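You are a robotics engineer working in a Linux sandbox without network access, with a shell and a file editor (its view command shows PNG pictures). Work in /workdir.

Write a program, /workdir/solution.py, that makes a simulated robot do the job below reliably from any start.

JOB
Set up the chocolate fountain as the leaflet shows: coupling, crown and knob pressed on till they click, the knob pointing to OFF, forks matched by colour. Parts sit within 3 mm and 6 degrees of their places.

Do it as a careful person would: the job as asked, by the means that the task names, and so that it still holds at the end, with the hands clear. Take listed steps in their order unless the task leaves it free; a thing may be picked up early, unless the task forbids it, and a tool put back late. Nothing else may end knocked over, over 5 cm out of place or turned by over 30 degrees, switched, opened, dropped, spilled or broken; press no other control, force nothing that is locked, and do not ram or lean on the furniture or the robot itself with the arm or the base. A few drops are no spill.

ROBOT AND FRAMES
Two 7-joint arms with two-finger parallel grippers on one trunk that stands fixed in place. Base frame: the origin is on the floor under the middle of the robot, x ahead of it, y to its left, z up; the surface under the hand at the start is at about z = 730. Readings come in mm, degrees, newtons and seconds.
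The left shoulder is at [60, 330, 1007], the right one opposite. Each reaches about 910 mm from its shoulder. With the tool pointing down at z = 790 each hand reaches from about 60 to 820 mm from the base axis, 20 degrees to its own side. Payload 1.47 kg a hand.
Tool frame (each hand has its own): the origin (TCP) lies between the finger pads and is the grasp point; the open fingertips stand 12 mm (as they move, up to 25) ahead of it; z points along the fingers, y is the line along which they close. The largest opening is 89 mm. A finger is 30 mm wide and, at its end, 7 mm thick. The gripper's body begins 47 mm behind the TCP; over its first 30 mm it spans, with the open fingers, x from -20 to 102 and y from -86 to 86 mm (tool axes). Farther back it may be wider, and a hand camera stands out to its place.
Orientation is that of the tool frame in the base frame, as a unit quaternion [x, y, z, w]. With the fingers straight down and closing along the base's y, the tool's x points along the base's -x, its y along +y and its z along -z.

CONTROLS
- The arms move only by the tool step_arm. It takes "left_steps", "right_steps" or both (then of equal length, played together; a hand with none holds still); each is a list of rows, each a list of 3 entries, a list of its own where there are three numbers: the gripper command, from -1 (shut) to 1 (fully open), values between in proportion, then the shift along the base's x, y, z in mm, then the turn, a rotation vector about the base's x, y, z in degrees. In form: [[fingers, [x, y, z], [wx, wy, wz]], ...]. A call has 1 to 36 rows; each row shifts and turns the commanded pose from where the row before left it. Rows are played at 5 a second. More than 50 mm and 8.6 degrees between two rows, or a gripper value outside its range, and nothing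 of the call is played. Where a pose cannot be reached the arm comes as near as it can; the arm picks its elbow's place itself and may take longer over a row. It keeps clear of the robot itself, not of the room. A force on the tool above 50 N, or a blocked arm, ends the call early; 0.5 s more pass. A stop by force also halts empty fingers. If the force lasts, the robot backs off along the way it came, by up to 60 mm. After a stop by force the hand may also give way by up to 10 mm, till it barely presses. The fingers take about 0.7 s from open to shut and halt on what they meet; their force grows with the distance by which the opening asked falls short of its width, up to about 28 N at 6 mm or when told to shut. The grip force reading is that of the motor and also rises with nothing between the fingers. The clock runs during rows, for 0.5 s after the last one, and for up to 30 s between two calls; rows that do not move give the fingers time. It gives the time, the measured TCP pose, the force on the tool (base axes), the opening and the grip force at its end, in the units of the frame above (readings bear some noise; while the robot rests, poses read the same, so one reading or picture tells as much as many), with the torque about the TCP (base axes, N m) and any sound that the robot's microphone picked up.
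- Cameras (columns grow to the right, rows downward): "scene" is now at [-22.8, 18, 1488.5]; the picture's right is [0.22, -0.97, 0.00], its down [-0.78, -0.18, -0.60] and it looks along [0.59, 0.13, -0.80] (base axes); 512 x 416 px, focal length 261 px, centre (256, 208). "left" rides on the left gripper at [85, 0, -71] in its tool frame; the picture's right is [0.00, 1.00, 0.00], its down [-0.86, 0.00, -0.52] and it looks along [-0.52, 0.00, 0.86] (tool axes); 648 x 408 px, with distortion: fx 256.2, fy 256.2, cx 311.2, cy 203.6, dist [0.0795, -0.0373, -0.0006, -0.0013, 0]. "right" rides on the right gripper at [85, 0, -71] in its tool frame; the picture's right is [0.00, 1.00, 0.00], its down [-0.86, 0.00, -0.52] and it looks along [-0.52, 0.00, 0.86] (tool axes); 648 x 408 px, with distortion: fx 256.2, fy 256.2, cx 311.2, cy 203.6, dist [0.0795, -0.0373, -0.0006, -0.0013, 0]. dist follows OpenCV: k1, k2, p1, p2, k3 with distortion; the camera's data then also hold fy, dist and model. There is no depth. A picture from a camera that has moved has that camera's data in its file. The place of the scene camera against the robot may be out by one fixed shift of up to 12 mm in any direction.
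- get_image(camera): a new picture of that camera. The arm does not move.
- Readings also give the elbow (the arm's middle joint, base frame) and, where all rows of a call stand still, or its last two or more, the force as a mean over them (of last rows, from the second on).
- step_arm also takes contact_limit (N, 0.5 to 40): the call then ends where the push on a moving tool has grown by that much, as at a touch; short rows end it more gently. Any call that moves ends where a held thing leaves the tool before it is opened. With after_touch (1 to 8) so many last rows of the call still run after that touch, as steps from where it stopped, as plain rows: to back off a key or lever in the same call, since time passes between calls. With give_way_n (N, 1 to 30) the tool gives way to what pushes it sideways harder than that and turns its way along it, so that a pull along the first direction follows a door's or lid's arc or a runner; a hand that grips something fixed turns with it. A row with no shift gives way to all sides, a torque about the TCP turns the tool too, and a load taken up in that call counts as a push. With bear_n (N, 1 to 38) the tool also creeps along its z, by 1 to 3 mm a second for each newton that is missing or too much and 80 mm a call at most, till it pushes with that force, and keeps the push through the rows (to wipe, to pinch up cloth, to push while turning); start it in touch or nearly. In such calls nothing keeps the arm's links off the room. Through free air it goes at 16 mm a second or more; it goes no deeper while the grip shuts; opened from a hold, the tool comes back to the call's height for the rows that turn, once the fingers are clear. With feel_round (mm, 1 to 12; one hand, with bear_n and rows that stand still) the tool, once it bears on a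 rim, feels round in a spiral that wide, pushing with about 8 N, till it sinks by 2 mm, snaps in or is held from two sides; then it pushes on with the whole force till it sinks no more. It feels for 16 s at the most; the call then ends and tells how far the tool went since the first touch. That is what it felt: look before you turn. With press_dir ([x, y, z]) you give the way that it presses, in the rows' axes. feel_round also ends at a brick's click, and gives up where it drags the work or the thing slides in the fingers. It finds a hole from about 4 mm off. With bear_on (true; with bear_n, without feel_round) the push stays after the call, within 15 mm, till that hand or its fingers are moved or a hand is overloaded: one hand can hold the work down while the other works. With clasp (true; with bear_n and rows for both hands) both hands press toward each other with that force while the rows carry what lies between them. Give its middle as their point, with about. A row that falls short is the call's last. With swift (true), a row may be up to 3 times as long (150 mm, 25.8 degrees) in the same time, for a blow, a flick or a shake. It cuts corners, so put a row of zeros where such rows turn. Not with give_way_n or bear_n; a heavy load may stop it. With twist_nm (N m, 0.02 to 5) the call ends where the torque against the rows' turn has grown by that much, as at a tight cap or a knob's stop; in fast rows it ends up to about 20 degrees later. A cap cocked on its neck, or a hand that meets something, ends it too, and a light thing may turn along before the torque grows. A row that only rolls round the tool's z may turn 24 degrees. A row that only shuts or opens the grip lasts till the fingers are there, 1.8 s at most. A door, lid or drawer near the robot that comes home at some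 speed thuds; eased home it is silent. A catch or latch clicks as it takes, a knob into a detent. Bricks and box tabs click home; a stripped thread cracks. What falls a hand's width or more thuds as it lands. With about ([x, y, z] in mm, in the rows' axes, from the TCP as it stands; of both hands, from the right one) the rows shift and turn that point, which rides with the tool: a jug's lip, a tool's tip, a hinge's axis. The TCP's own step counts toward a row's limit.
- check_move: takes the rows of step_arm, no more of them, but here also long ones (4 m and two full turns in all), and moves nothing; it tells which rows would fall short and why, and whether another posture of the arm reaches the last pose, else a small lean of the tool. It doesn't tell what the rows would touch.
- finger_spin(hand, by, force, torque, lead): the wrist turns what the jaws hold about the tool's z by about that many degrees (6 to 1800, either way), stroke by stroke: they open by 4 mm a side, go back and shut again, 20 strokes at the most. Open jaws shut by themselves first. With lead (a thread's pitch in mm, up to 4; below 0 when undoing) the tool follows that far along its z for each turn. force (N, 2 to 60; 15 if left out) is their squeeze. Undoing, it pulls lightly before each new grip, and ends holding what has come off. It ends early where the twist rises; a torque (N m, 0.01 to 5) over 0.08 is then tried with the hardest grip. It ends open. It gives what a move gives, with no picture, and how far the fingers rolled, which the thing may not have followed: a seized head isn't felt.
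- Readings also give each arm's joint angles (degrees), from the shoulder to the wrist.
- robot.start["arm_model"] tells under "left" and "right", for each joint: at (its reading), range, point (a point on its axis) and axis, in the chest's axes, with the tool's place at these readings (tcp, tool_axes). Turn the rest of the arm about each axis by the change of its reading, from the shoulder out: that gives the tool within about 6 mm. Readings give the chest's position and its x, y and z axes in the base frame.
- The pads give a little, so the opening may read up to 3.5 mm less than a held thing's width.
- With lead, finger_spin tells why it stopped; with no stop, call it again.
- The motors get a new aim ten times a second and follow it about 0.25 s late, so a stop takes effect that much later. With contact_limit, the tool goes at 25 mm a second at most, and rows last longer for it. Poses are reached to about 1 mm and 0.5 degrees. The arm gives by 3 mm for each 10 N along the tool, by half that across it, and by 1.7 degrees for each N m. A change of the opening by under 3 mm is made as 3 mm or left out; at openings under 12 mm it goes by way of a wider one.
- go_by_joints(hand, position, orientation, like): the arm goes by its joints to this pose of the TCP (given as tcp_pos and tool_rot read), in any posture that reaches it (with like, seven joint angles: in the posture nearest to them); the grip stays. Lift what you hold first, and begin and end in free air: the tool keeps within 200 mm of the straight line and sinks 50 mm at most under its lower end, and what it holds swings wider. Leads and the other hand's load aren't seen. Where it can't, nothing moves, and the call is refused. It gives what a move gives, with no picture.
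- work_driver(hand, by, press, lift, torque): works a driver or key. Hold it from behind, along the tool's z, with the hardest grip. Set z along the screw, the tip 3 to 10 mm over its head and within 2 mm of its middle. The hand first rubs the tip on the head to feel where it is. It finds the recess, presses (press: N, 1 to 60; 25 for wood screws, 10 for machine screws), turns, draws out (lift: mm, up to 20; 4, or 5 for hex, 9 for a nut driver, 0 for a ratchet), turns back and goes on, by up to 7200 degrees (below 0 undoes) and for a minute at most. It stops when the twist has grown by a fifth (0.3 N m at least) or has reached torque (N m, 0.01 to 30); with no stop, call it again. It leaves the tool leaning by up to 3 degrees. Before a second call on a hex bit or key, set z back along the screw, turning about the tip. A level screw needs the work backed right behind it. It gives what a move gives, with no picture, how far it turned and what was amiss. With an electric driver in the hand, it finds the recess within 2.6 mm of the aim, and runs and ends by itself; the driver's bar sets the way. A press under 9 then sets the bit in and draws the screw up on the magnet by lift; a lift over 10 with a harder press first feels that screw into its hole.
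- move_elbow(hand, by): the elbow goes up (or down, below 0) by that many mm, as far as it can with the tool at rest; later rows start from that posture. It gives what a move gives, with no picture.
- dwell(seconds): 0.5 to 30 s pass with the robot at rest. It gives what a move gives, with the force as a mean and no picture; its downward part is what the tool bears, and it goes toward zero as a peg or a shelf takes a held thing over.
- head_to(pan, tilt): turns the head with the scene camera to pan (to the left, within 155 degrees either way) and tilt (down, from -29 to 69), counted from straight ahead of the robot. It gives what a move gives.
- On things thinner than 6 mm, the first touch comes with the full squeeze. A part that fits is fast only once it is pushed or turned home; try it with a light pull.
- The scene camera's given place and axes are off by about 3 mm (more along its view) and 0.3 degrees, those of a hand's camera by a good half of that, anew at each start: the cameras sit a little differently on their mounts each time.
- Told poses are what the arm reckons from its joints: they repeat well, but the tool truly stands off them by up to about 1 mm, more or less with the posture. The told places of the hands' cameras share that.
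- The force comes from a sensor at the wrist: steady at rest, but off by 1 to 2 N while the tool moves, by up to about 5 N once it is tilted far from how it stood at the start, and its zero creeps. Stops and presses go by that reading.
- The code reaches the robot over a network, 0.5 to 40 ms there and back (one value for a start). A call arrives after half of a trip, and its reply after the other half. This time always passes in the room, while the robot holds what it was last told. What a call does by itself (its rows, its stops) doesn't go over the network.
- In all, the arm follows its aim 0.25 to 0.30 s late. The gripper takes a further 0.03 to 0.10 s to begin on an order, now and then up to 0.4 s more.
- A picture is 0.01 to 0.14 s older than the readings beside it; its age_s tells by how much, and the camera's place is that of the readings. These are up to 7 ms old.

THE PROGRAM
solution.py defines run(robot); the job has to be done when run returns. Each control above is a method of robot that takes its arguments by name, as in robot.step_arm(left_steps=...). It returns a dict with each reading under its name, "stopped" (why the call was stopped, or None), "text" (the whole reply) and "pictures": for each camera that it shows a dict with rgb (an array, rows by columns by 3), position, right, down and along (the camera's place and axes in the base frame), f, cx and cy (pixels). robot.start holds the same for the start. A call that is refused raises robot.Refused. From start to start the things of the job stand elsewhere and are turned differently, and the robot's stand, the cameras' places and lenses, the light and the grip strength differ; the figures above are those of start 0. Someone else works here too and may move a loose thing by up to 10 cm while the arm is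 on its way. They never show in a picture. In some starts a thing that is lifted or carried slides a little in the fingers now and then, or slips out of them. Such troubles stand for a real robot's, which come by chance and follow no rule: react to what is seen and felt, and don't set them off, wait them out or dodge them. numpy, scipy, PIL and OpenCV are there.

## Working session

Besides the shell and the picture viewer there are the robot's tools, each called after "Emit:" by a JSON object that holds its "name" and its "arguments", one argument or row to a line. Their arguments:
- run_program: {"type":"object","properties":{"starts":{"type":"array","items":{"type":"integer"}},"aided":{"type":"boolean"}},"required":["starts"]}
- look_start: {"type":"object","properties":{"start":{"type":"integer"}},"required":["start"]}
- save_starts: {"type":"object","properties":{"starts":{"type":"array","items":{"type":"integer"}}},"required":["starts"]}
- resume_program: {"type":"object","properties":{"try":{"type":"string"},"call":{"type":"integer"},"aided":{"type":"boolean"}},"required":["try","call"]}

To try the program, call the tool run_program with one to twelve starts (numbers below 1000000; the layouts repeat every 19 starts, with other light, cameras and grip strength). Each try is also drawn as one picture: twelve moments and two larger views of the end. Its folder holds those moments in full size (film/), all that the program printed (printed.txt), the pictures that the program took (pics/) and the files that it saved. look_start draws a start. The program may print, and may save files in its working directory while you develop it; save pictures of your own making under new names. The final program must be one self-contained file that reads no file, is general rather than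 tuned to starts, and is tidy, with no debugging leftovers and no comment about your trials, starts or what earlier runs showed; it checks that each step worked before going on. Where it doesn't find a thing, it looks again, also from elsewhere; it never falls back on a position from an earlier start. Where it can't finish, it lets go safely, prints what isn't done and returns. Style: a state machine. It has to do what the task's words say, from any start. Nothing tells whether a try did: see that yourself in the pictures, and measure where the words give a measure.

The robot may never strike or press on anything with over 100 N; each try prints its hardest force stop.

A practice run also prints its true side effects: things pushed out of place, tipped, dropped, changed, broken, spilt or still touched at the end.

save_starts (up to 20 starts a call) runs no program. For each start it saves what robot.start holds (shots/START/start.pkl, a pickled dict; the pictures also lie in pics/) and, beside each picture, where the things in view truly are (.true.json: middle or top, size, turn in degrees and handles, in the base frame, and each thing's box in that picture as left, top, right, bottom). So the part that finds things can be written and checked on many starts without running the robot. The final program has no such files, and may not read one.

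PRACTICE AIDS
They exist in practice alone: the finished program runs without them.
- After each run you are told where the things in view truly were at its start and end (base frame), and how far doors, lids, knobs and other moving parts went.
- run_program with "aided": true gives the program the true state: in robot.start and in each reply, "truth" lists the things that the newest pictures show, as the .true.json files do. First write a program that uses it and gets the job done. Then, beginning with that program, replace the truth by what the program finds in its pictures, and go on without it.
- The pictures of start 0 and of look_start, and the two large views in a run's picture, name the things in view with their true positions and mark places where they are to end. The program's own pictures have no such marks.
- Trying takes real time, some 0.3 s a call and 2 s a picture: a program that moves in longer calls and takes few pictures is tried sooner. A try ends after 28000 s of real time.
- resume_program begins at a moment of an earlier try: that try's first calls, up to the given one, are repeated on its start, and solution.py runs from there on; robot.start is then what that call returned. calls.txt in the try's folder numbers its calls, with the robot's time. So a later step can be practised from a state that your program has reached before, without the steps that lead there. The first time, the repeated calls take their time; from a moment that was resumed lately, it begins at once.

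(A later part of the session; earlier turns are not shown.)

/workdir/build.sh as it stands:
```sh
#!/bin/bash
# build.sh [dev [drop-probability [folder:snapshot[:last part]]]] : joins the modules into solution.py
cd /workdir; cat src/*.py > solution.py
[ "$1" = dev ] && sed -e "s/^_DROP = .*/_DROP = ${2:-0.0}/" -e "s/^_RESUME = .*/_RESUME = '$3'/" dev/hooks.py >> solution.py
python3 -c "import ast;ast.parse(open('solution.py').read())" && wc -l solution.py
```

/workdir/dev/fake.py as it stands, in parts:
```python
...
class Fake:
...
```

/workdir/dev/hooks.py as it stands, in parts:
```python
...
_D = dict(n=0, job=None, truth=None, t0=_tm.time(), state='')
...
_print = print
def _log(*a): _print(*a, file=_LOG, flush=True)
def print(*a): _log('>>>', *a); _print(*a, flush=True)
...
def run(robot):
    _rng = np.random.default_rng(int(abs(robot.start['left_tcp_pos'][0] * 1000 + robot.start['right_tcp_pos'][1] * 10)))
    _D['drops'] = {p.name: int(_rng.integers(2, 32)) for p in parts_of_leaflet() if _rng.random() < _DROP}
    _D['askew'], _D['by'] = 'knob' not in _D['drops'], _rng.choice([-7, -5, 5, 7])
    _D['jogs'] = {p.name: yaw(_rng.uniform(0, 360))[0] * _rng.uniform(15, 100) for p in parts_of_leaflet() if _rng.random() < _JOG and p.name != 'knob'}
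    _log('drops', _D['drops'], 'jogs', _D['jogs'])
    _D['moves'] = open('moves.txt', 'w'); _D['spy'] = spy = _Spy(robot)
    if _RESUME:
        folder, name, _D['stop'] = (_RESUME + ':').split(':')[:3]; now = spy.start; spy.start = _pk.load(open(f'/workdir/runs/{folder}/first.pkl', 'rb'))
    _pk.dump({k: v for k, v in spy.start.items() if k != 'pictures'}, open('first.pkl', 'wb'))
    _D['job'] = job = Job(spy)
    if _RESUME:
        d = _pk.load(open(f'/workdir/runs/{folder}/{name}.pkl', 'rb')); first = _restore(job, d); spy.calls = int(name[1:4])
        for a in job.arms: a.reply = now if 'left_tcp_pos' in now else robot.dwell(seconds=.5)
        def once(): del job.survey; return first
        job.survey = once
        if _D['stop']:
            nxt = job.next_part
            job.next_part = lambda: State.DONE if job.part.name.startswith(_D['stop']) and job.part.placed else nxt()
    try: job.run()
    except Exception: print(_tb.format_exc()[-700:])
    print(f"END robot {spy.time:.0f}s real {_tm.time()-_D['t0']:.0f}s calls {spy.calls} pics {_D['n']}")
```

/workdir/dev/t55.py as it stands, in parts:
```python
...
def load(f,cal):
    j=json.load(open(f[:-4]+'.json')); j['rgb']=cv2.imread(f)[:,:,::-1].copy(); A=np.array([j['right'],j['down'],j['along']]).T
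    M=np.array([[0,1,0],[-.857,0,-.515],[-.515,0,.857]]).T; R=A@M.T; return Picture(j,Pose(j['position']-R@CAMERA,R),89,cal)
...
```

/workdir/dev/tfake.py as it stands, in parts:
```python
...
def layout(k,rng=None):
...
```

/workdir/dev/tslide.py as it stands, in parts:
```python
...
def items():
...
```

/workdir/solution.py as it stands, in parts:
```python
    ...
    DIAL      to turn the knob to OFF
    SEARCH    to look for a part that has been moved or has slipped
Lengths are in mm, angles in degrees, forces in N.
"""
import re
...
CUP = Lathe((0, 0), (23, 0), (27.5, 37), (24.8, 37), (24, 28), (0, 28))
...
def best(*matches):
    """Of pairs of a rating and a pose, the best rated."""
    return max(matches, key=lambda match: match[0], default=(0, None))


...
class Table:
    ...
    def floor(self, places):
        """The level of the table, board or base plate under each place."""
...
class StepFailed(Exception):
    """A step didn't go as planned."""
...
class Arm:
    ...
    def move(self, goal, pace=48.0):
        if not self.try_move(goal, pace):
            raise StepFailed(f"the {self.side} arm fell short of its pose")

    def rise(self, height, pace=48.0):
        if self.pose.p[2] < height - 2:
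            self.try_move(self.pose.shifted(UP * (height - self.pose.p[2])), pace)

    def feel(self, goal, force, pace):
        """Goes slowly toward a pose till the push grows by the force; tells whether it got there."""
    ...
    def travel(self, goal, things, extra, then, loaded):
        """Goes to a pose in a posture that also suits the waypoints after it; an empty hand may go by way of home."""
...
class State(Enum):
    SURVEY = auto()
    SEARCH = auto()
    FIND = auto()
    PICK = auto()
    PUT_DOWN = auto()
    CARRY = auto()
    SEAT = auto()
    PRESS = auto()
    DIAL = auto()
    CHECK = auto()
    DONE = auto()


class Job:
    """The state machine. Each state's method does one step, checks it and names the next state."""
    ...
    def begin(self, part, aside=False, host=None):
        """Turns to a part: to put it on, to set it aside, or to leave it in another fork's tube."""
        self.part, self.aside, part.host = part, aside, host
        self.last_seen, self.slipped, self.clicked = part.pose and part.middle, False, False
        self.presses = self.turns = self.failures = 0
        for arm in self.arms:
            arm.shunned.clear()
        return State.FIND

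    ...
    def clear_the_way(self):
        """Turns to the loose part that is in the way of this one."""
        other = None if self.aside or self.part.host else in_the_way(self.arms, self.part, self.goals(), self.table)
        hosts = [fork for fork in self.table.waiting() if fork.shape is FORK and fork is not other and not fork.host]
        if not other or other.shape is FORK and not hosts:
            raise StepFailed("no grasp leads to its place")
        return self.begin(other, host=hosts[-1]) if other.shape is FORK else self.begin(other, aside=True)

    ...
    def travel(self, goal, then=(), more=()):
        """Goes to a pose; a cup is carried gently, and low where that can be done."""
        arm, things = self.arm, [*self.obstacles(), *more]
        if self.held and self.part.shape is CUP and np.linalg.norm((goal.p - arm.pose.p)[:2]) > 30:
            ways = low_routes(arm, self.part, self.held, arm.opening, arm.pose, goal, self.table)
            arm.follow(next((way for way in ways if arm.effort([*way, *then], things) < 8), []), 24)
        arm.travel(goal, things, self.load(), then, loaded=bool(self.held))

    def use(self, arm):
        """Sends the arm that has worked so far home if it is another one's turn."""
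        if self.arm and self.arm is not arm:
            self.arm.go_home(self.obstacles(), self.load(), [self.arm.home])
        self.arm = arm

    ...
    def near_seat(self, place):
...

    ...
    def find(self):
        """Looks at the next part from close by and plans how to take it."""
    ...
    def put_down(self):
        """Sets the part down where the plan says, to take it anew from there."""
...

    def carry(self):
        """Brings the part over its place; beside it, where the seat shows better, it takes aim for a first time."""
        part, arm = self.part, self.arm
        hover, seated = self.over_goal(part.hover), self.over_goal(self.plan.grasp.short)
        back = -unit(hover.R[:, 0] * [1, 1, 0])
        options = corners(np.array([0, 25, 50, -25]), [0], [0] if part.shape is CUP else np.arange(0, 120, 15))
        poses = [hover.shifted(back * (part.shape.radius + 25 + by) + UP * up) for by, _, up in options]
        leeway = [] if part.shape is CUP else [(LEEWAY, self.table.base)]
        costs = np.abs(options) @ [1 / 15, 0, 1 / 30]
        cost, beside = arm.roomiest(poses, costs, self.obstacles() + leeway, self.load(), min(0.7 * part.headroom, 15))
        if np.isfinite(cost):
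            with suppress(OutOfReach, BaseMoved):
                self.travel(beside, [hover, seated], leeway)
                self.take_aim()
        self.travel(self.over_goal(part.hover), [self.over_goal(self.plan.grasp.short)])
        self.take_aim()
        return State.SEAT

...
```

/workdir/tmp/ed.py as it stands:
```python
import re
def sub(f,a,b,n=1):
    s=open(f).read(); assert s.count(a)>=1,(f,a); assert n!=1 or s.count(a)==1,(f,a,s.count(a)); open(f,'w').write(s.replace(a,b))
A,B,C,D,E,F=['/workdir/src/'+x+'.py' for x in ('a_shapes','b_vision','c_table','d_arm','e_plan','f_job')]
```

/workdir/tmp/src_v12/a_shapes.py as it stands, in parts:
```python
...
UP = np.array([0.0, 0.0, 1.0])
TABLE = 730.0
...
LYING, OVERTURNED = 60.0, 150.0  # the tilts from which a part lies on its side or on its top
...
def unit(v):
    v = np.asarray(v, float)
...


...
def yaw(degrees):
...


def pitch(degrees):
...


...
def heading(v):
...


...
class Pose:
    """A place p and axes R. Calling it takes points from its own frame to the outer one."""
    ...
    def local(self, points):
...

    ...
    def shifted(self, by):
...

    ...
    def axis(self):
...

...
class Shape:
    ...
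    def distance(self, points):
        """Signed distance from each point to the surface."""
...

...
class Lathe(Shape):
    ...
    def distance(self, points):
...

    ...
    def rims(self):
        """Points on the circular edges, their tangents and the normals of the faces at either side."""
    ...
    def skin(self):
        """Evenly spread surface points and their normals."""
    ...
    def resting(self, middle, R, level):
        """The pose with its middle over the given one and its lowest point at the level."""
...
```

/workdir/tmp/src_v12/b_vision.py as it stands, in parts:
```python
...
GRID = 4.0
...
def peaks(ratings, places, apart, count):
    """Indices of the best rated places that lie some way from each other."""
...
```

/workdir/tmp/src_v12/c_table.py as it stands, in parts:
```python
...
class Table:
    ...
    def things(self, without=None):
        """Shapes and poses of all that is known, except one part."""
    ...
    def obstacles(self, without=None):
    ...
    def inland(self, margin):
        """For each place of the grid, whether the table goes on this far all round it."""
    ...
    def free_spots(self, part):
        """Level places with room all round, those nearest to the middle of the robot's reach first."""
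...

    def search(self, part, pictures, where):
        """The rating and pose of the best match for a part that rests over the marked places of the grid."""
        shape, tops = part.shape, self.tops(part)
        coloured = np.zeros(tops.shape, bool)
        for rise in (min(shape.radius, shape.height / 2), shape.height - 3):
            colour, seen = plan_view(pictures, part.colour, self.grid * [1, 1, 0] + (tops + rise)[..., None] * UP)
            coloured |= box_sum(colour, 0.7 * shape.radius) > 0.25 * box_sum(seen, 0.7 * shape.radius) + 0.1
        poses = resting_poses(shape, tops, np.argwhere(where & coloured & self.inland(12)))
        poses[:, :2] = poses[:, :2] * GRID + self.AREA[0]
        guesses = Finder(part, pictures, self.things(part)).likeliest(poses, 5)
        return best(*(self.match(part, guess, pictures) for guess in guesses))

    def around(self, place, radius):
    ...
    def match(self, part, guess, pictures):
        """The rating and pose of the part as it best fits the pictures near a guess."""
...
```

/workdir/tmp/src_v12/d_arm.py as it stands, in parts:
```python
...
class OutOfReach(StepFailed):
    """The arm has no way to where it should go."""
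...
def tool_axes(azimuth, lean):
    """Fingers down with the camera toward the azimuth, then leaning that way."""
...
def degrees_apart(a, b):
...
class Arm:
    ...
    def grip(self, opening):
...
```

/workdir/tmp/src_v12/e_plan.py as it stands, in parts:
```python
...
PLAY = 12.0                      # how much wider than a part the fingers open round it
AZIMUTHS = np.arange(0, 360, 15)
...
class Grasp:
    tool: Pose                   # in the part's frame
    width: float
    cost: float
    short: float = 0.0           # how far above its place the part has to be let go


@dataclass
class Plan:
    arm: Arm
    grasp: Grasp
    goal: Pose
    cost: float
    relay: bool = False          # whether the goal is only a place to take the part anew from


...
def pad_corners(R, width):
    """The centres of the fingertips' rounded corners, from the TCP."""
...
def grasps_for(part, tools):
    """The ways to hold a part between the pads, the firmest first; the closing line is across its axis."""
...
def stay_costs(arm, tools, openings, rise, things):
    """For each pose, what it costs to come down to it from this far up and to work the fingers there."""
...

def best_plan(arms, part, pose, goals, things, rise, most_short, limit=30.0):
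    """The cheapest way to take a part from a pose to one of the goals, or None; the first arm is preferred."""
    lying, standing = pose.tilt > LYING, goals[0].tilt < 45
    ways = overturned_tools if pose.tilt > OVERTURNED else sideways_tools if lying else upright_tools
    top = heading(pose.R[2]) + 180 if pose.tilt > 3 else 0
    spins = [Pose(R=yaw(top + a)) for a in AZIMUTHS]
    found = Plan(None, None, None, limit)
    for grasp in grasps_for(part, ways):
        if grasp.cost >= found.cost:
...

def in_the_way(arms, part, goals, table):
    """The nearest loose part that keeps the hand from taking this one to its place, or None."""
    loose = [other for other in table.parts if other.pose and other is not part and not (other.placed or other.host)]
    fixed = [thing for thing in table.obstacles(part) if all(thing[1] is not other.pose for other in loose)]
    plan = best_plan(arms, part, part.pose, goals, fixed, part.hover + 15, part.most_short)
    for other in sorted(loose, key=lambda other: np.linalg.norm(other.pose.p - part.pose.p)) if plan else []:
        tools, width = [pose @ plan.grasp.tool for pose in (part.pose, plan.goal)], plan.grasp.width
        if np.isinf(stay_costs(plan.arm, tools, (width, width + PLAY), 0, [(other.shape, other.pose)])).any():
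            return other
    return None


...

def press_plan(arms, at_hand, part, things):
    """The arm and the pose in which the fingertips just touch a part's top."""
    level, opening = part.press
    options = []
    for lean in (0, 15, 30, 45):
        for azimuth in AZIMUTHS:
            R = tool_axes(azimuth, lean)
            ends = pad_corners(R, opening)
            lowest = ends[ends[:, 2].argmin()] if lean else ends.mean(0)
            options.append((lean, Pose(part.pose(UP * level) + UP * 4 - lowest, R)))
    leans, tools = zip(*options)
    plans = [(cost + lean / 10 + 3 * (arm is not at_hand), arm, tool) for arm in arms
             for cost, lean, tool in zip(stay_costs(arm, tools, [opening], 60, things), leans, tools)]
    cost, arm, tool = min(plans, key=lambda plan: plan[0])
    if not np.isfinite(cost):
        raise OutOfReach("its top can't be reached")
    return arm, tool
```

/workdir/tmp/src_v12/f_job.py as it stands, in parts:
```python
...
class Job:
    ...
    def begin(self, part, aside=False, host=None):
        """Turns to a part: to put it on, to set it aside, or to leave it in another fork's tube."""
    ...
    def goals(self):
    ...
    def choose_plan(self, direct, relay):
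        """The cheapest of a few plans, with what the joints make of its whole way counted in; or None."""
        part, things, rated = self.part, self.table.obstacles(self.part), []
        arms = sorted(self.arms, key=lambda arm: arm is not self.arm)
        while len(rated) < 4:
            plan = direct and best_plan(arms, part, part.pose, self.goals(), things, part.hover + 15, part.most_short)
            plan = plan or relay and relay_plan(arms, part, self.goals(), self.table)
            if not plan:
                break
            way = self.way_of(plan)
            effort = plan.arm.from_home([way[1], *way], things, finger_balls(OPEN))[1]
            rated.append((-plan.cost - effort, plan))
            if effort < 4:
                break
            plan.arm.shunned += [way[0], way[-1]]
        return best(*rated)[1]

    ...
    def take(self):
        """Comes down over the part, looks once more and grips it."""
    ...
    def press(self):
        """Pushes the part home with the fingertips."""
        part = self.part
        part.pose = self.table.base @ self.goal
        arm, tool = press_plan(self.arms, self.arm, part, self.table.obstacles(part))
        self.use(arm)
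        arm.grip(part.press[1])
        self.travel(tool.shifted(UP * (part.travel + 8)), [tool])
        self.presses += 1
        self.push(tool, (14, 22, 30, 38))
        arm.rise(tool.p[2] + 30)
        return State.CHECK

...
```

View /workdir/tmp/a.png

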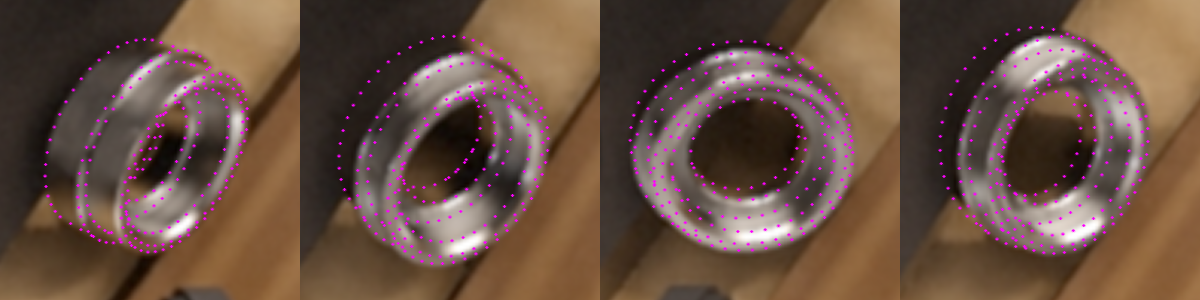

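```bash
cd /workdir/dev; cat > mkrest.py <<'E'
# plausible resting poses of fallen parts: quasi-static settling from random poses between their start and their seat
from tfake import *
from scipy.optimize import minimize
def stage(k,name):
    t=layout(k)
    for p in t.parts:
        if p.name==name: return t,p
        p.pose=t.base@Pose(p.seat); p.placed=True
def com(shape):
    s=shape.section; n=np.roll(s,-1,0); c=s[:,0]*n[:,1]-n[:,0]*s[:,1]
    v=(c*(s[:,0]+n[:,0])).sum()/6; m=(c*(2*s[:,0]*s[:,1]+s[:,0]*n[:,1]+n[:,0]*s[:,1]+2*n[:,0]*n[:,1])).sum()/24
    return UP*m/v
def rest(t,p,rng):
    sh=p.shape; pts=np.vstack([sh.rims[0][::2],sh.skin[0][::5]]); c=com(sh)
    xy=p.middle+(t.base(p.seat)-p.middle)*rng.uniform(.2,1)+rng.normal(0,35,3)
    R=Rotation.random(random_state=rng.integers(1e9)).as_matrix() if rng.random()<(.8 if sh.radius<30 else .3) else yaw(rng.uniform(0,360))@pitch(rng.uniform(0,40))
    solids=[]
    for s,q in t.things(p):
        for m,pl in (s.members if isinstance(s,Group) else [(s,np.zeros(3))]):
            Q=q@Pose(pl)
            if np.linalg.norm((Q(m.middle)-xy)[:2])<m.reach+sh.reach+90: solids.append((m,Q))
    def dist(P):
        d=P[:,2]-TABLE
        for m,Q in solids: d=np.minimum(d,m.distance(Q.local(P)))
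        return d
    x=np.r_[xy[:2],1020.]
    for _ in range(60):
        g=dist((pts-c)@R.T+x).min()
        if g<.3: break
        x[2]-=g
    # damped rigid body with penalty contacts and Coulomb friction
    v=np.zeros(3); w=np.zeros(3); I=(sh.reach**2)*.35; dt=.0015; calm=0
    for it in range(2500):
        r=(pts-c)@R.T; P=r+x; d=dist(P); F=np.array([0,0,-9810.]); T=np.zeros(3); hit=d<0
        if hit.any():
            r,P,d=r[hit],P[hit],d[hit]; e=np.vstack([np.eye(3),-np.eye(3)])*.6; g=dist((P[None]+e[:,None]).reshape(-1,3)).reshape(6,-1); n=unit((g[:3]-g[3:]).T)
            u=v+np.cross(w,r); un=(u*n).sum(1); share=1/max(len(d),1)**.8; fn=np.maximum(-d*30000-un*110,0)*share; ut=u-un[:,None]*n
            f=fn[:,None]*n-unit(ut)*np.minimum(.5*fn,np.linalg.norm(ut,axis=1)*150*share)[:,None]; F+=f.sum(0); T=np.cross(r,f).sum(0)
        v=(v+F*dt)*(1-6*dt); w=(w+T/I*dt)*(1-10*dt); x=x+v*dt; R=Rotation.from_rotvec(w*dt).as_matrix()@R
        calm=calm+1 if np.linalg.norm(v)+np.linalg.norm(w)*sh.reach<12 else 0
        if calm>60: break
    pose=Pose(x-R@c+UP*.3,R)
    return pose if calm>60 and t.inland(12)[t.around(x,GRID)].any() else None
if __name__=='__main__':
    rng=np.random.default_rng(int(sys.argv[1])); out=[]; t0=time.time()
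    names=['knob','coupling','auger','tower','large tier','middle tier','small tier','crown','crown','green fork']
    while time.time()-t0<100:
        name=names[len(out)%len(names)]; k=int(rng.integers(19)); t,p=stage(k,name); pose=rest(t,p,rng)
        if pose: out.append((k,name,pose.p,pose.R))
    pickle.dump(out,open(f'rest{sys.argv[1]}.pkl','wb')); print(len(out))
E
export OMP_NUM_THREADS=1; timeout 200 python3 mkrest.py 0 & timeout 200 python3 mkrest.py 1; wait
python3 - <<'E'
import sys; sys.argv=['x']
from mkrest import *
import collections
L=pickle.load(open('rest0.pkl','rb'))+pickle.load(open('rest1.pkl','rb')); C=collections.defaultdict(list)
for k,name,p,R in L:
    t,part=stage(k,name); P=Pose(p,R); l=t.base.local(P(part.shape.middle)); C[name].append(f"{P.tilt:.0f}{'B' if np.hypot(*l[:2])<80 else 'p' if -115<l[0]<70 and abs(l[1])<150 else ''}")
for n,v in C.items(): print(n,' '.join(v))
E
```

```text
205
228
knob 0 180 0p 90 180 91 91p 92 90 91 180 91 91 91 91 180 90 0 90 90 0p 90 180 91p 90p 0 0 91B 92 90 180 0 90 91 90 180 180 92 180 92 0 180 90 90
coupling 92 91p 92 0 0 125 92B 92p 0p 0p 92B 92B 92B 92 0p 91p 91B 92B 91 92B 92 0 92B 91p 92 91 92p 92B 0p 91p 92 90p 0B 92 0p 91 0 91 0 92 92B 91B 92 92
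auger 93B 93 79 92 99B 78 97 85 90 82B 104B 44p 100B 90 90 47p 97 106 94B 90 110p 81B 90 102B 90p 66p 90 93 90 106 44B 83 90 91p 75p 90 91B 98 76B 0 83B 90 101 90
tower 111 87B 82 40p 124 95 95 83 95 99 97 95 0 89 95 85p 95 1B 88 107 90 95 99 95 79p 95 13 100 99 78 96 78 96 40 99 96 111 111 90 99 95 84B 95 88
large tier 52B 38p 18p 64B 37p 146 56B 32p 35p 153 138B 63p 62p 131p 179 26p 34 141 45p 75B 5 35p 5 24p 7 32 57B 49B 179 44p 67p 30 41p 55B 0 6 14 6 145 180p 35 32p 40p 48B
middle tier 49p 118p 54B 63B 58p 53p 143 12p 57B 88p 6 38 65B 159p 100 58p 6 99B 108B 6 108B 52B 10 0p 17p 0p 180 52p 7 40 63B 133 179 142 1p 96B 64p 85p 144 118p 135 41p 27
small tier 105B 180 180p 98p 0p 180p 9 180 112B 149B 8 104B 9 84B 0 59B 180p 0 48B 24p 0p 48B 0 101B 105B 180 0 8 0 159 70p 0 9 38p 174 61B 180 0 148B 1 0 180p 1
crown 76 179p 0p 0 0 180p 77 180p 121 180 0 15 180p 133B 180 180p 0 0 76 91 116B 60B 94B 0 65B 0p 76 76 103B 0p 0 180 162 0 76 0 71 92B 129 76 0 0 0 140B 101B 0 13 0p 90p 76 76 180p 0p 143 0 102p 180 0p 119B 50B 76 76 13 125B 146B 98B 0 152B 75p 89B 57B 107 131B 59p 147B 98B 180p 180B 77 0 162 180 180 0 0p
green fork 90 81B 112B 132B 89 89 89 37 177B 89 168p 141p 143 94 151 115 76 89 100 89 72p 103B 105B 89 98 53p 106p 142B 146 90 90 111B 165p 157B 160p 89 110B 89 56p 28p 90 98
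```

```bash
cd /workdir/tmp; python3 - <<'E'
from ed import *
s=open(E).read()
a=s.index('def best_plan('); b=s.index('def in_the_way(')
s=s[:a]+'''def takes_of(arms, part, pose, things, grasps):
    """For each grasp and arm, the holds round the part's axis that are free at its pose, the cheapest first."""
    lying, top = pose.tilt > LYING, heading(pose.R[2]) + 180 if pose.tilt > 3 else 0
    spins = [Pose(R=yaw(top + a)) for a in AZIMUTHS]
    for grasp in grasps:
        holds = [hold for hold in (spin @ grasp.tool for spin in spins)
                 if (pose @ hold).axis[2] < -0.3 and (not lying or abs((pose @ hold).R[2, 1]) < 0.55)]
        for rank, arm in enumerate(arms if holds else []):
            costs = rank + stay_costs(arm, [pose @ hold for hold in holds], grasp.openings, 90, things)
            costs += [(pose @ hold).R[2, 1] ** 2 * (12 if lying else 2) for hold in holds]
            yield grasp, arm, [(holds[k], costs[k]) for k in np.argsort(costs) if np.isfinite(costs[k])]


def cheapest(takes, pose, goals, things, rise, limit):
    """The cheapest plan that brings a part from a pose to one of the goals by one of these takes, or None."""
    found = Plan(None, None, None, limit)
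    for grasp, arm, holds in takes:
        if grasp.cost >= found.cost:
            break
        short = grasp.short * (goals[0].tilt < 45)
        options = [(hold, pick, goal) for hold, pick in holds[:24 // len(goals) + 2] for goal in goals
                   if grasp.cost + pick < found.cost]
        if options:
            tools = [goal.shifted(UP * short) @ hold for hold, _, goal in options]
            costs = grasp.cost + stay_costs(arm, tools, grasp.openings, rise, things)
            costs += [pick + degrees_apart(pose @ hold, tool) / 200 + 12 * tool.R[2, 1] ** 2
                      for (hold, pick, _), tool in zip(options, tools)]
            if costs.min() < found.cost:
                hold, _, goal = options[costs.argmin()]
                found = Plan(arm, Grasp(hold, grasp.width, grasp.cost, short), goal, costs.min())
    return found if found.arm else None


def usual_grasps(part, pose):
    return grasps_for(part, overturned_tools if pose.tilt > OVERTURNED else
                      sideways_tools if pose.tilt > LYING else upright_tools)


def best_plan(arms, part, pose, goals, things, limit=30.0):
    """The cheapest way to take a part from a pose to one of its places, or None; the first arm is preferred."""
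    grasps = [grasp for grasp in usual_grasps(part, pose) if grasp.sets_upright(part.most_short)]
    return cheapest(takes_of(arms, part, pose, things, grasps), pose, goals, things, part.hover + 15, limit)


def relay_plan(arms, part, goals, table):
    """The cheapest way to put a part down so that it can then be taken to one of the goals, or None.

    Where the fingertips reach below a lying part, it is let go a little over the table.
    """
    things, shape, plans = table.obstacles(part), part.shape, []
    takes = [take for take in takes_of(arms, part, part.pose, things, usual_grasps(part, part.pose)) if take[2]]
    stands = [[np.eye(3)]] if shape.height < 6 * shape.radius else []
    tilts = sorted(shape.lying_tilts, key=lambda tilt: abs(tilt - part.pose.tilt)) if part.pose.tilt > LYING else []
    lies = [[yaw(a) @ pitch(tilt) for a in range(0, 360, 45)] for tilt in tilts]
    for drop, spot in product((0, 9) if lies else [0], table.free_spots(part)):
        for turns in stands + lies:
            for rest in (shape.resting(spot, R, spot[2]) for R in turns):
                spins = [rest.shifted(UP * drop) @ Pose(R=yaw(a)) for a in AZIMUTHS]
                usable = [take for take in takes if rest.tilt > 45 or take[0].sets_upright(6)]
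                first = cheapest(usable, part.pose, spins, things, 60, 30)
                second = first and best_plan(arms, part, rest, goals, things, 13)
                if second:
                    plans.append(Plan(first.arm, first.grasp, first.goal, first.cost + second.cost, relay=True))
            if plans:
                return min(plans, key=lambda plan: plan.cost)
    return None


'''+s[b:]
open(E,'w').write(s)
sub(E,'''has to be let go

''','''has to be let go

    @property
    def openings(self):
        return self.width, self.width + PLAY

    def sets_upright(self, most_short):
        """Whether the part can be stood on its foot with it, if it may be let go this far above."""
        return self.short <= most_short and self.tool.axis[2] <= -0.1

''')
sub(E,'best_plan(arms, part, part.pose, goals, fixed, part.hover + 15, part.most_short)','best_plan(arms, part, part.pose, goals, fixed)')
sub(E,'''        tools, width = [pose @ plan.grasp.tool for pose in (part.pose, plan.goal)], plan.grasp.width
        if np.isinf(stay_costs(plan.arm, tools, (width, width + PLAY), 0,''','''        tools = [pose @ plan.grasp.tool for pose in (part.pose, plan.goal)]
        if np.isinf(stay_costs(plan.arm, tools, plan.grasp.openings, 0,''')
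sub(F,'self.goals(), things, part.hover + 15, part.most_short)','self.goals(), things)')
E
cd ../dev; cat > trest.py <<'E'
from mkrest import *
L=pickle.load(open('rest0.pkl','rb'))+pickle.load(open('rest1.pkl','rb'))
def case(i):
    k,name,p,R=L[i]; t,part=stage(k,name); part.pose=Pose(p,R); job=FJ(Fake(k)); job.table=t; job.begin(part); l=t.base.local(part.middle)
    return job,t,part,f"{i} {name} t{part.pose.tilt:.0f}{'B' if np.hypot(*l[:2])<80 else 'p' if -115<l[0]<70 and abs(l[1])<150 else ''} {l.round().astype(int)}"
if __name__=='__main__':
  for i in eval(sys.argv[1]):
    job,t,part,label=case(i); t0=time.time(); th=t.obstacles(part)
    pl=best_plan(job.arms,part,part.pose,job.goals(),th); r='direct'
    if not pl:
        n=sum(bool(x[2]) for x in takes_of(job.arms,part,part.pose,th,usual_grasps(part,part.pose)))
        pl=n and relay_plan(job.arms,part,job.goals(),t); r='relay' if pl else 'NOREST' if n else 'NOTAKE'
    print(label,r,f'{pl.cost:.0f}' if pl else '',f'{time.time()-t0:.0f}s',flush=True)
E
export OMP_NUM_THREADS=1; timeout 420 python3 trest.py "range(0,205)" > o1.txt 2>&1 & timeout 420 python3 trest.py "range(205,433)" > o2.txt 2>&1; wait; wc -l o1.txt o2.txt; cat o1.txt o2.txt | python3 -c "
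import sys,re,collections
C=collections.defaultdict(lambda:collections.defaultdict(list))
for l in sys.stdin:
    m=re.match(r'(\d+) (.*) t(\S+) \[.*\] (\w+)',l)
    if m: C[m[2]][m[4]].append(m[3])
    else: print(l)
for n,v in C.items(): print(n,{k:(len(x) if k in('direct','relay') else ' '.join(x)) for k,x in v.items()})"
```

```text
  158 o1.txt
  173 o2.txt
  331 total
knob {'direct': 11, 'relay': 20, 'NOTAKE': '180 91'}
coupling {'direct': 27, 'relay': 3, 'NOTAKE': '92B 92 0B'}
auger {'direct': 29, 'NOTAKE': '97 90 90p 90'}
tower {'relay': 7, 'direct': 22, 'NOTAKE': '99 99 79p 99'}
large tier {'direct': 26, 'NOTAKE': '146 153 138B 62p 131p 179 179'}
middle tier {'direct': 24, 'NOTAKE': '118p 143 88p 159p 108B 180 133 179 142', 'NOREST': '100'}
small tier {'direct': 23, 'NOTAKE': '180 180p 98p 180p 180 112B 149B 180 159 174 180'}
crown {'direct': 33, 'relay': 11, 'NOTAKE': '0p 180p 121 133B 91 116B 60B 94B 65B 0p 103B 140B 101B 143 0p 119B 125B 146B 89B 57B 131B 147B'}
green fork {'NOTAKE': '90 81B 132B 89 89 37 89 103B 105B 89 53p 106p 90 90 89 110B', 'relay': 14, 'direct': 1, 'NOREST': '165p'}
```

```bash
cd /workdir/dev; md5sum ../solution.py; grep -h "NOTAKE\|NOREST" o1.txt o2.txt | grep -v tier | sort -k2,2 -s | awk '{printf "%s | ", $0; if (NR%2==0) print ""}'
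```

```text
e63d05c0fd65265eb771eac148248b05  ../solution.py
62 auger t97 [  64 -162   16] NOTAKE  1s | 222 auger t90 [ -20 -163   11] NOTAKE  1s | 
240 auger t90p [ 13 -86  31] NOTAKE  1s | 320 auger t90 [  30 -165   11] NOTAKE  1s | 
269 coupling t92B [-58 -40  30] NOTAKE  1s | 299 coupling t92 [-132  -29   10] NOTAKE  1s | 
319 coupling t0B [-68 -10  34] NOTAKE  2s | 17 crown t0p [  8 -99  29] NOTAKE  2s | 
28 crown t180p [-74 -49  29] NOTAKE  2s | 47 crown t121 [ -16 -157   24] NOTAKE  1s | 
68 crown t133B [-30 -51 108] NOTAKE  1s | 98 crown t91 [  25 -170   22] NOTAKE  1s | 
107 crown t116B [ 11 -75  79] NOTAKE  1s | 108 crown t60B [10 72 75] NOTAKE  2s | 
117 crown t94B [-56 -21  55] NOTAKE  1s | 127 crown t65B [-20 -69  76] NOTAKE  1s | 
128 crown t0p [-31 -74  29] NOTAKE  2s | 147 crown t103B [ -3 -74  87] NOTAKE  1s | 
218 crown t140B [-16 -71 101] NOTAKE  1s | 227 crown t101B [ 50 -33  59] NOTAKE  1s | 
275 crown t143 [ -52 -156   25] NOTAKE  1s | 295 crown t0p [-39 -75  29] NOTAKE  3s | 
296 crown t119B [65 41 82] NOTAKE  1s | 325 crown t125B [-30 -63  74] NOTAKE  1s | 
326 crown t146B [-66  13 104] NOTAKE  1s | 355 crown t89B [-29 -65  69] NOTAKE  1s | 
356 crown t57B [ 43 -57  78] NOTAKE  2s | 366 crown t131B [-72   8  99] NOTAKE  1s | 
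376 crown t147B [  7 -60 109] NOTAKE  1s | 9 green fork t90 [87 15  6] NOTAKE  1s | 
19 green fork t81B [61 24 94] NOTAKE  1s | 39 green fork t132B [ 26 -70  91] NOTAKE  0s | 
49 green fork t89 [109 -79   5] NOTAKE  1s | 59 green fork t89 [ 129 -129    6] NOTAKE  1s | 
79 green fork t37 [101 -37  49] NOTAKE  2s | 99 green fork t89 [ 46 158   5] NOTAKE  1s | 
219 green fork t103B [ 53 -34  85] NOTAKE  1s | 237 green fork t105B [ 5 66 87] NOTAKE  1s | 
247 green fork t89 [215 123   5] NOTAKE  1s | 267 green fork t53p [ 56 124  38] NOTAKE  2s | 
277 green fork t106p [62 86 21] NOTAKE  1s | 307 green fork t90 [ 98 -32   6] NOTAKE  1s | 
317 green fork t90 [100 -55   6] NOTAKE  1s | 337 green fork t165p [ 23 -79  79] NOREST  15s | 
367 green fork t89 [  84 -106    5] NOTAKE  1s | 377 green fork t110B [73 10 92] NOTAKE  1s | 
220 knob t180 [ -96 -248   19] NOTAKE  1s | 328 knob t91 [-131   38   14] NOTAKE  1s | 
93 tower t99 [  97 -123   25] NOTAKE  1s | 223 tower t99 [ 219 -240   25] NOTAKE  1s | 
241 tower t79p [  50 -139   46] NOTAKE  1s | 281 tower t99 [ 173 -160   25] NOTAKE  1s | 
```

```bash
cd /workdir; grep -n "^def box_sum" -A6 src/b_vision.py; grep -n "^def peaks" -A12 src/b_vision.py; cd tmp; python3 - <<'E'
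from ed import *
s=open(E).read()
a=s.index('def press_plan(')
s=s[:a]+'''def press_plan(arms, at_hand, top, opening, things, shift=(0, 0, 0)):
    """The cost, the arm and the pose with which the fingertips just touch a point and are free to go on by a shift."""
    options = []
    for lean in (0, 15, 30, 45):
        for azimuth in AZIMUTHS:
            R = tool_axes(azimuth, lean)
            ends = pad_corners(R, opening)
            lowest = ends[ends[:, 2].argmin()] if lean else ends.mean(0)
            options.append((lean, Pose(top + UP * 4 - lowest, R)))
    leans, tools = zip(*options)
    plans, shifts = [], np.linspace((0, 0, 0), shift, int(np.linalg.norm(shift) / 20) + 1)
    for arm in arms:
        costs = np.max([stay_costs(arm, [tool.shifted(by) for tool in tools], [opening], 60, things)
                        for by in shifts], axis=0)
        plans += [(cost + lean / 10 + 3 * (arm is not at_hand), arm, tool)
                  for cost, lean, tool in zip(costs, leans, tools)]
    return min(plans, key=lambda plan: plan[0])


def drag_plans(arms, at_hand, part, table):
    """Ways to draw a part into the open with the shut fingertips on its top: the arm, its pose and the shift."""
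    skin, things = part.pose(part.shape.skin[0]), table.obstacles(part)
    tops = skin[skin[:, 2] > skin[:, 2].max() - 3]
    tops = tops[peaks(1000 - np.linalg.norm(tops - part.middle, axis=1), tops, 18, 6)]
    for shift in table.ways_out(part):
        for top in tops:
            cost, arm, tool = press_plan(arms, at_hand, top, 0, things, shift)
            if np.isfinite(cost):
                yield arm, tool, shift
                break


'''
open(E,'w').write(s)
sub(E,'''    takes = [take for take in takes_of(arms, part, part.pose, things, usual_grasps(part, part.pose)) if take[2]]
''','''    ways = overturned_tools if part.pose.tilt > 100 else sideways_tools if part.pose.tilt > LYING else upright_tools
    takes = [take for take in takes_of(arms, part, part.pose, things, grasps_for(part, ways)) if take[2]]
''')
sub(C,'''    def search(self, part, pictures, where):''','''    def ways_out(self, part):
        """A few level shifts that take a part away from what hems it in, the best first."""
        points = part.pose(part.shape.skin[0][::3])
        higher = np.clip(self.tops(part) - points[:, 2].min() - 4, 0, 30) + 60 * ~self.inland(25)
        hemmed, options = cv2.blur(higher, (int(70 / GRID) | 1,) * 2), []
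        for azimuth in range(0, 360, 15):
            shifts = np.outer(np.arange(0, 161, 8), (self.base.R @ yaw(azimuth))[:, 0] * [1, 1, 0])
            moved = points + shifts[:, None]
            gaps = np.min([shape.distance(pose.local(moved)).min(1) for shape, pose in self.obstacles(part)], axis=0)
            cells = np.clip((moved[..., :2] - self.AREA[0]) / GRID, 0, np.subtract(hemmed.shape, 1)).astype(int)
            costs = hemmed[cells[..., 0], cells[..., 1]].mean(1) + np.linalg.norm(shifts, axis=1) / 150
            gains = (costs[0] - costs) * np.cumprod(gaps > min(gaps[0], 0) - 4)
            options.append((gains.max(), shifts[gains.argmax()]))
        gains, shifts = map(np.array, zip(*options))
        return shifts[peaks(gains, unit(shifts), 0.7, 4)]

    def search(self, part, pictures, where):''')
sub(F,'''        arm, tool = press_plan(self.arms, self.arm, part, self.table.obstacles(part))
''','''        level, opening = part.press
        cost, arm, tool = press_plan(self.arms, self.arm, part.pose(UP * level), opening, self.table.obstacles(part))
        if not np.isfinite(cost):
            raise OutOfReach("its top can't be reached")
''')
sub(F,'arm.grip(part.press[1])','arm.grip(opening)')
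E
cd ../dev; cat > trest2.py <<'E'
from trest import *
ids=[int(l.split()[0]) for f in ('o1.txt','o2.txt') for l in open(f) if 'NO' in l and not ('tier' in l and int(re.search(r' t(\d+)',l)[1])>125)]
def plan(job,t,part):
    pl=best_plan(job.arms,part,part.pose,job.goals(),t.obstacles(part)) or relay_plan(job.arms,part,job.goals(),t)
    return pl and f"{'relay' if pl.relay else 'direct'}{pl.cost:.0f}"
L.append((17,'crown',*pickle.load(open('crown55.pkl','rb')))); ids=[len(L)-1]+ids
for i in ids[int(sys.argv[1])::2]:
    job,t,part,label=case(i); t0=time.time(); r=plan(job,t,part)
    if not r:
        d=next(drag_plans(job.arms,job.arms[0],part,t),None); r=f'no drag ({len(t.ways_out(part))} ways)'
        if d:
            part.pose=part.pose.shifted(d[2]); r=f'drag {(d[2]@t.base.R)[:2].round()} then {plan(job,t,part)}'
    print(label,r,f'{time.time()-t0:.0f}s',flush=True)
E
export OMP_NUM_THREADS=1; timeout 400 python3 trest2.py 0 > c0.txt 2>&1 & timeout 400 python3 trest2.py 1 > c1.txt 2>&1; wait; cat c0.txt c1.txt | sort -k2,2 -s
```

```text
467:def box_sum(layer, radius):
468-    return cv2.boxFilter(layer.astype(np.float32), -1, (2 * int(radius / GRID) + 1,) * 2, normalize=False)
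469-
470-
471-def resting_poses(shape, tops, cells):
472-    """The ways in which a shape can rest over these cells of a map of levels: rows of cell, level and axis."""
473-    points = shape.rims[0][::max(len(shape.rims[0]) // 70, 1)] - shape.middle
376:def peaks(ratings, places, apart, count):
377-    """Indices of the best rated places that lie some way from each other."""
378-    ratings, found = ratings.copy(), []
379-    while len(found) < count and len(ratings) and ratings.max() > 0:
380-        found.append(ratings.argmax())
381-        ratings[np.linalg.norm(places - places[found[-1]], axis=1) < apart] = 0
382-    return found
383-
384-
385-def places_in_view(picture, step, height, area):
386-    low, high = area
387-    places = corners(np.arange(low[0], high[0], step), np.arange(low[1], high[1], step), [height])
388-    return places[picture.at(picture.valid & ~picture.fingers, picture.project(places))]
62 auger t97 [  64 -162   16] drag [48. 28.] then relay17 5s
222 auger t90 [ -20 -163   11] drag [-128.    0.] then direct10 3s
240 auger t90p [ 13 -86  31] drag [ 25. -93.] then direct5 3s
320 auger t90 [  30 -165   11] drag [72.  0.] then None 3s
319 coupling t0B [-68 -10  34] drag [-24. -42.] then direct3 3s
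269 coupling t92B [-58 -40  30] drag [-23. -23.] then direct10 1s
299 coupling t92 [-132  -29   10] drag [  -0. -104.] then None 2s
433 crown t140 [ -27 -163   22] relay13 6s
47 crown t121 [ -16 -157   24] drag [128.   0.] then relay22 8s
68 crown t133B [-30 -51 108] relay17 4s
108 crown t60B [10 72 75] no drag (4 ways) 3s
128 crown t0p [-31 -74  29] no drag (4 ways) 9s
147 crown t103B [ -3 -74  87] drag [-28. -48.] then direct5 2s
218 crown t140B [-16 -71 101] relay14 27s
275 crown t143 [ -52 -156   25] relay15 4s
296 crown t119B [65 41 82] drag [54. 14.] then None 3s
325 crown t125B [-30 -63  74] no drag (4 ways) 3s
355 crown t89B [-29 -65  69] no drag (4 ways) 3s
366 crown t131B [-72   8  99] relay16 4s
376 crown t147B [  7 -60 109] relay17 17s
17 crown t0p [  8 -99  29] drag [-55. -32.] then direct2 4s
28 crown t180p [-74 -49  29] drag [-42. -24.] then relay23 9s
98 crown t91 [  25 -170   22] drag [152.  -0.] then relay19 4s
107 crown t116B [ 11 -75  79] no drag (4 ways) 3s
117 crown t94B [-56 -21  55] no drag (4 ways) 2s
127 crown t65B [-20 -69  76] no drag (4 ways) 3s
227 crown t101B [ 50 -33  59] no drag (4 ways) 3s
295 crown t0p [-39 -75  29] drag [-28. -48.] then direct2 4s
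326 crown t146B [-66  13 104] relay20 4s
356 crown t57B [ 43 -57  78] no drag (4 ways) 3s
19 green fork t81B [61 24 94] drag [56.  0.] then direct7 3s
59 green fork t89 [ 129 -129    6] drag [16. 28.] then None 2s
99 green fork t89 [ 46 158   5] drag [ 0. 24.] then None 2s
237 green fork t105B [ 5 66 87] drag [-44.  76.] then direct7 6s
267 green fork t53p [ 56 124  38] drag [ 0. 64.] then direct1 4s
307 green fork t90 [ 98 -32   6] drag [ 17. -62.] then direct9 3s
9 green fork t90 [87 15  6] no drag (4 ways) 3s
39 green fork t132B [ 26 -70  91] no drag (4 ways) 3s
49 green fork t89 [109 -79   5] drag [23.  6.] then None 2s
79 green fork t37 [101 -37  49] no drag (4 ways) 3s
219 green fork t103B [ 53 -34  85] drag [88.  0.] then direct8 9s
247 green fork t89 [215 123   5] no drag (0 ways) 1s
277 green fork t106p [62 86 21] no drag (3 ways) 2s
317 green fork t90 [100 -55   6] drag [  4. -15.] then None 2s
337 green fork t165p [ 23 -79  79] drag [ 85. -23.] then relay22 47s
367 green fork t89 [  84 -106    5] drag [31.  8.] then relay21 6s
377 green fork t110B [73 10 92] drag [68. 68.] then direct12 3s
220 knob t180 [ -96 -248   19] no drag (4 ways) 3s
328 knob t91 [-131   38   14] drag [-31.   8.] then direct9 2s
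124 large tier t62p [ 62 -62  62] drag [  37. -139.] then direct11 1s
15 middle tier t118p [-82 -36  57] drag [-24. -42.] then None 1s
95 middle tier t88p [ -10 -106   68] drag [-34. -34.] then direct9 1s
145 middle tier t100 [  -4 -152   45] drag [128.   0.] then None 2s
205 middle tier t108B [ 36 -42 108] drag [ 57. -57.] then direct13 1s
36 small tier t98p [ 11 -90  56] drag [-69. -40.] then direct6 2s
86 small tier t112B [-37 -56  57] no drag (4 ways) 2s
223 tower t99 [ 219 -240   25] drag [32.  0.] then None 2s
241 tower t79p [  50 -139   46] drag [77. 21.] then relay17 5s
281 tower t99 [ 173 -160   25] drag [10. 39.] then None 3s
93 tower t99 [  97 -123   25] drag [8. 2.] then None 3s
```

```bash
cd /workdir/tmp; python3 - <<'E'
from ed import *
sub(C,'''        points = part.pose(part.shape.skin[0][::3])
        higher''','''        points = part.pose(part.shape.skin[0][::2])
        higher''')
sub(C,'''            moved = points + shifts[:, None]
            gaps = np.min([shape.distance(pose.local(moved)).min(1) for shape, pose in self.obstacles(part)], axis=0)
''','''            moved = points + shifts[:, None] + 2 * UP
            sunk = np.any([shape.distance(pose.local(moved)) < 0 for shape, pose in self.obstacles(part)], 0).mean(1)
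''')
sub(C,'np.cumprod(gaps > min(gaps[0], 0) - 4)','np.cumprod(sunk < sunk[0] + 0.02)')
sub(E,'''    """Ways to draw a part into the open with the shut fingertips on its top: the arm, its pose and the shift."""
    skin, things = part.pose(part.shape.skin[0]), table.obstacles(part)
''','''    """Ways to draw a part into the open with the shut fingertips on its top: the arm, its pose and the shift.

    There are none for a part that could tip over or spill, or that lies on other parts.
    """
    skin, things = part.pose(part.shape.skin[0]), table.obstacles(part)
    if part.shape is CUP or part.pose.tilt < 10 and part.shape.height > 30 or (skin[:, 2] - table.floor(skin)).min() > 5:
        return
''')
sub(F,'''    PUT_DOWN = auto()
''','''    PUT_DOWN = auto()
    DRAG = auto()
''')
sub(F,'self.presses = self.turns = self.failures = 0','self.presses = self.turns = self.drags = self.failures = 0')
sub(F,'''        """Turns to the loose part that is in the way of this one."""''','''        """Turns to the loose part that is in the way of this one; if there is none, this one has to be drawn out."""''')
sub(F,'''            raise StepFailed("no grasp leads to its place")
''','''            return State.DRAG
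''')
sub(F,'''    def carry(self):''','''    def drag(self):
        """Draws a part that the fingers can't get round into the open, by turns the best and the next best way."""
        part = self.part
        plans = list(islice(drag_plans(self.arms, self.arm, part, self.table), 1 + self.drags % 2))
        if not plans or self.drags >= 6 or self.near_seat(part.middle):
            raise StepFailed("no grasp leads to its place")
        arm, tool, shift = plans[-1]
        self.drags += 1
        self.use(arm)
        arm.grip(0)
        self.travel(tool.shifted(UP * 25), [tool, tool.shifted(shift)])
        self.last_seen, part.pose = part.middle + shift / 2, None
        arm.feel(tool.shifted(-UP * 6), 3, 1.2)
        arm.move(arm.pose.shifted(-UP * 2))
        arm.feel(arm.pose.shifted(shift - UP * 1.5), 10, 4)
        arm.rise(arm.pose.p[2] + 50, pace=12)
        return State.SEARCH

    def carry(self):''')
sub(A,'''    SEARCH    to look for a part that has been moved or has slipped
''','''    SEARCH    to look for a part that has been moved or has slipped
    DRAG      to draw a part out of a place where the fingers can't get round it
''')
E
cd ..; awk 'length>120{print FILENAME": "FNR": "$0}' src/*.py
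cat > dev/extra.py <<'E'

# ---- dev only: start with one part; _SKIP = parts already on (resumed try), else lay the part at the plate's edge first
_MODE = 'resume'
_survey0 = Job.survey
def _survey3(self):
    first = not self.surveys
    if not first: return _survey0(self)
    t = self.table
    if _MODE == 'resume':
        ff = t.find_fixtures
        def ff2(pictures):
            r = ff(pictures)
            for p in t.parts[:8]: p.pose, p.placed = t.base @ Pose(p.seat), True
            return r
        t.find_fixtures = ff2; self.begin(t.parts[8]); self.next_part = lambda: State.DONE
        return _survey0(self)
    _survey0(self)
    name = _MODE[int(round(t.boards[1][1].p[0] / 50) * 7 + round(t.boards[1][1].p[1] / 50)) % len(_MODE)]
    part = next(p for p in t.parts if p.name == name); self.begin(part); self.find(); things = t.obstacles(part); plans = []
    takes = [k for k in takes_of(self.arms, part, part.pose, things, usual_grasps(part, part.pose)) if k[2]]
    for up in (12, 18, 24, 32):
        for x in (-40, -70, -10):
            for az in ((90, 270) if name == 'crown' else (0, 180)):
                for tilt in (90, 75, 60):
                    rest = part.shape.resting(t.base([x, -152 - (10 if name == 'crown' else part.shape.radius), 0]), t.base.R @ yaw(az) @ pitch(tilt), TABLE + up)
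                    pl = cheapest(takes, part.pose, [rest @ Pose(R=yaw(a)) for a in AZIMUTHS], things, 60, 30)
                    if pl: plans.append((-pl.cost / 5 + tilt / 5, pl))
        if plans: break
    pl = best(*plans)[1]; _log('INJECTED LAY', name, pl.goal.p, pl.goal.tilt, up)
    self.plan, self.goal = pl, None; self.pick(); self.put_down(); self.last_seen, part.pose = part.middle, None
    pick = self.pick
    def pick2():
        r = pick(); _log('TAKEN AGAIN'); _print('taken again'); self.origin = self.part.shape.resting(t.free_spots(part)[0], self.part.pose.R, t.free_spots(part)[0][2]); return State.DONE
    self.pick = pick2
    return State.SEARCH
Job.survey = _survey3
E
./build.sh dev; cat dev/extra.py >> solution.py
python3 - <<'E'
s=open('/workdir/solution.py').read()
s=s.replace("    _pk.dump({k: v for k, v in spy.start.items() if k != 'pictures'}, open('first.pkl', 'wb'))\n","    _log([k for k in spy.start])\n    if 'arm_model' not in spy.start:\n        now = dict(spy.start); spy.start = dict(_pk.load(open('/workdir/shots/17/start.pkl', 'rb')))\n    else: now = None\n")
s=s.replace("    _D['job'] = job = Job(spy)\n","    _D['job'] = job = Job(spy)\n    if now:\n        for a in job.arms: a.reply = robot.dwell(seconds=.5)\n")
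open('/workdir/solution.py','w').write(s)
E
sed -n 316,323p runs/030_start55/calls.txt
```

```text
src/e_plan.py: 241:     if part.shape is CUP or part.pose.tilt < 10 and part.shape.height > 30 or (skin[:, 2] - table.floor(skin)).min() > 5:
2525 solution.py
316 630.8 s step_arm
317 632.9 s step_arm
318 632.9 s get_image
319 633.9 s step_arm
320 637.9 s step_arm
321 638.8 s step_arm
322 638.9 s get_image
323 640.9 s step_arm
```

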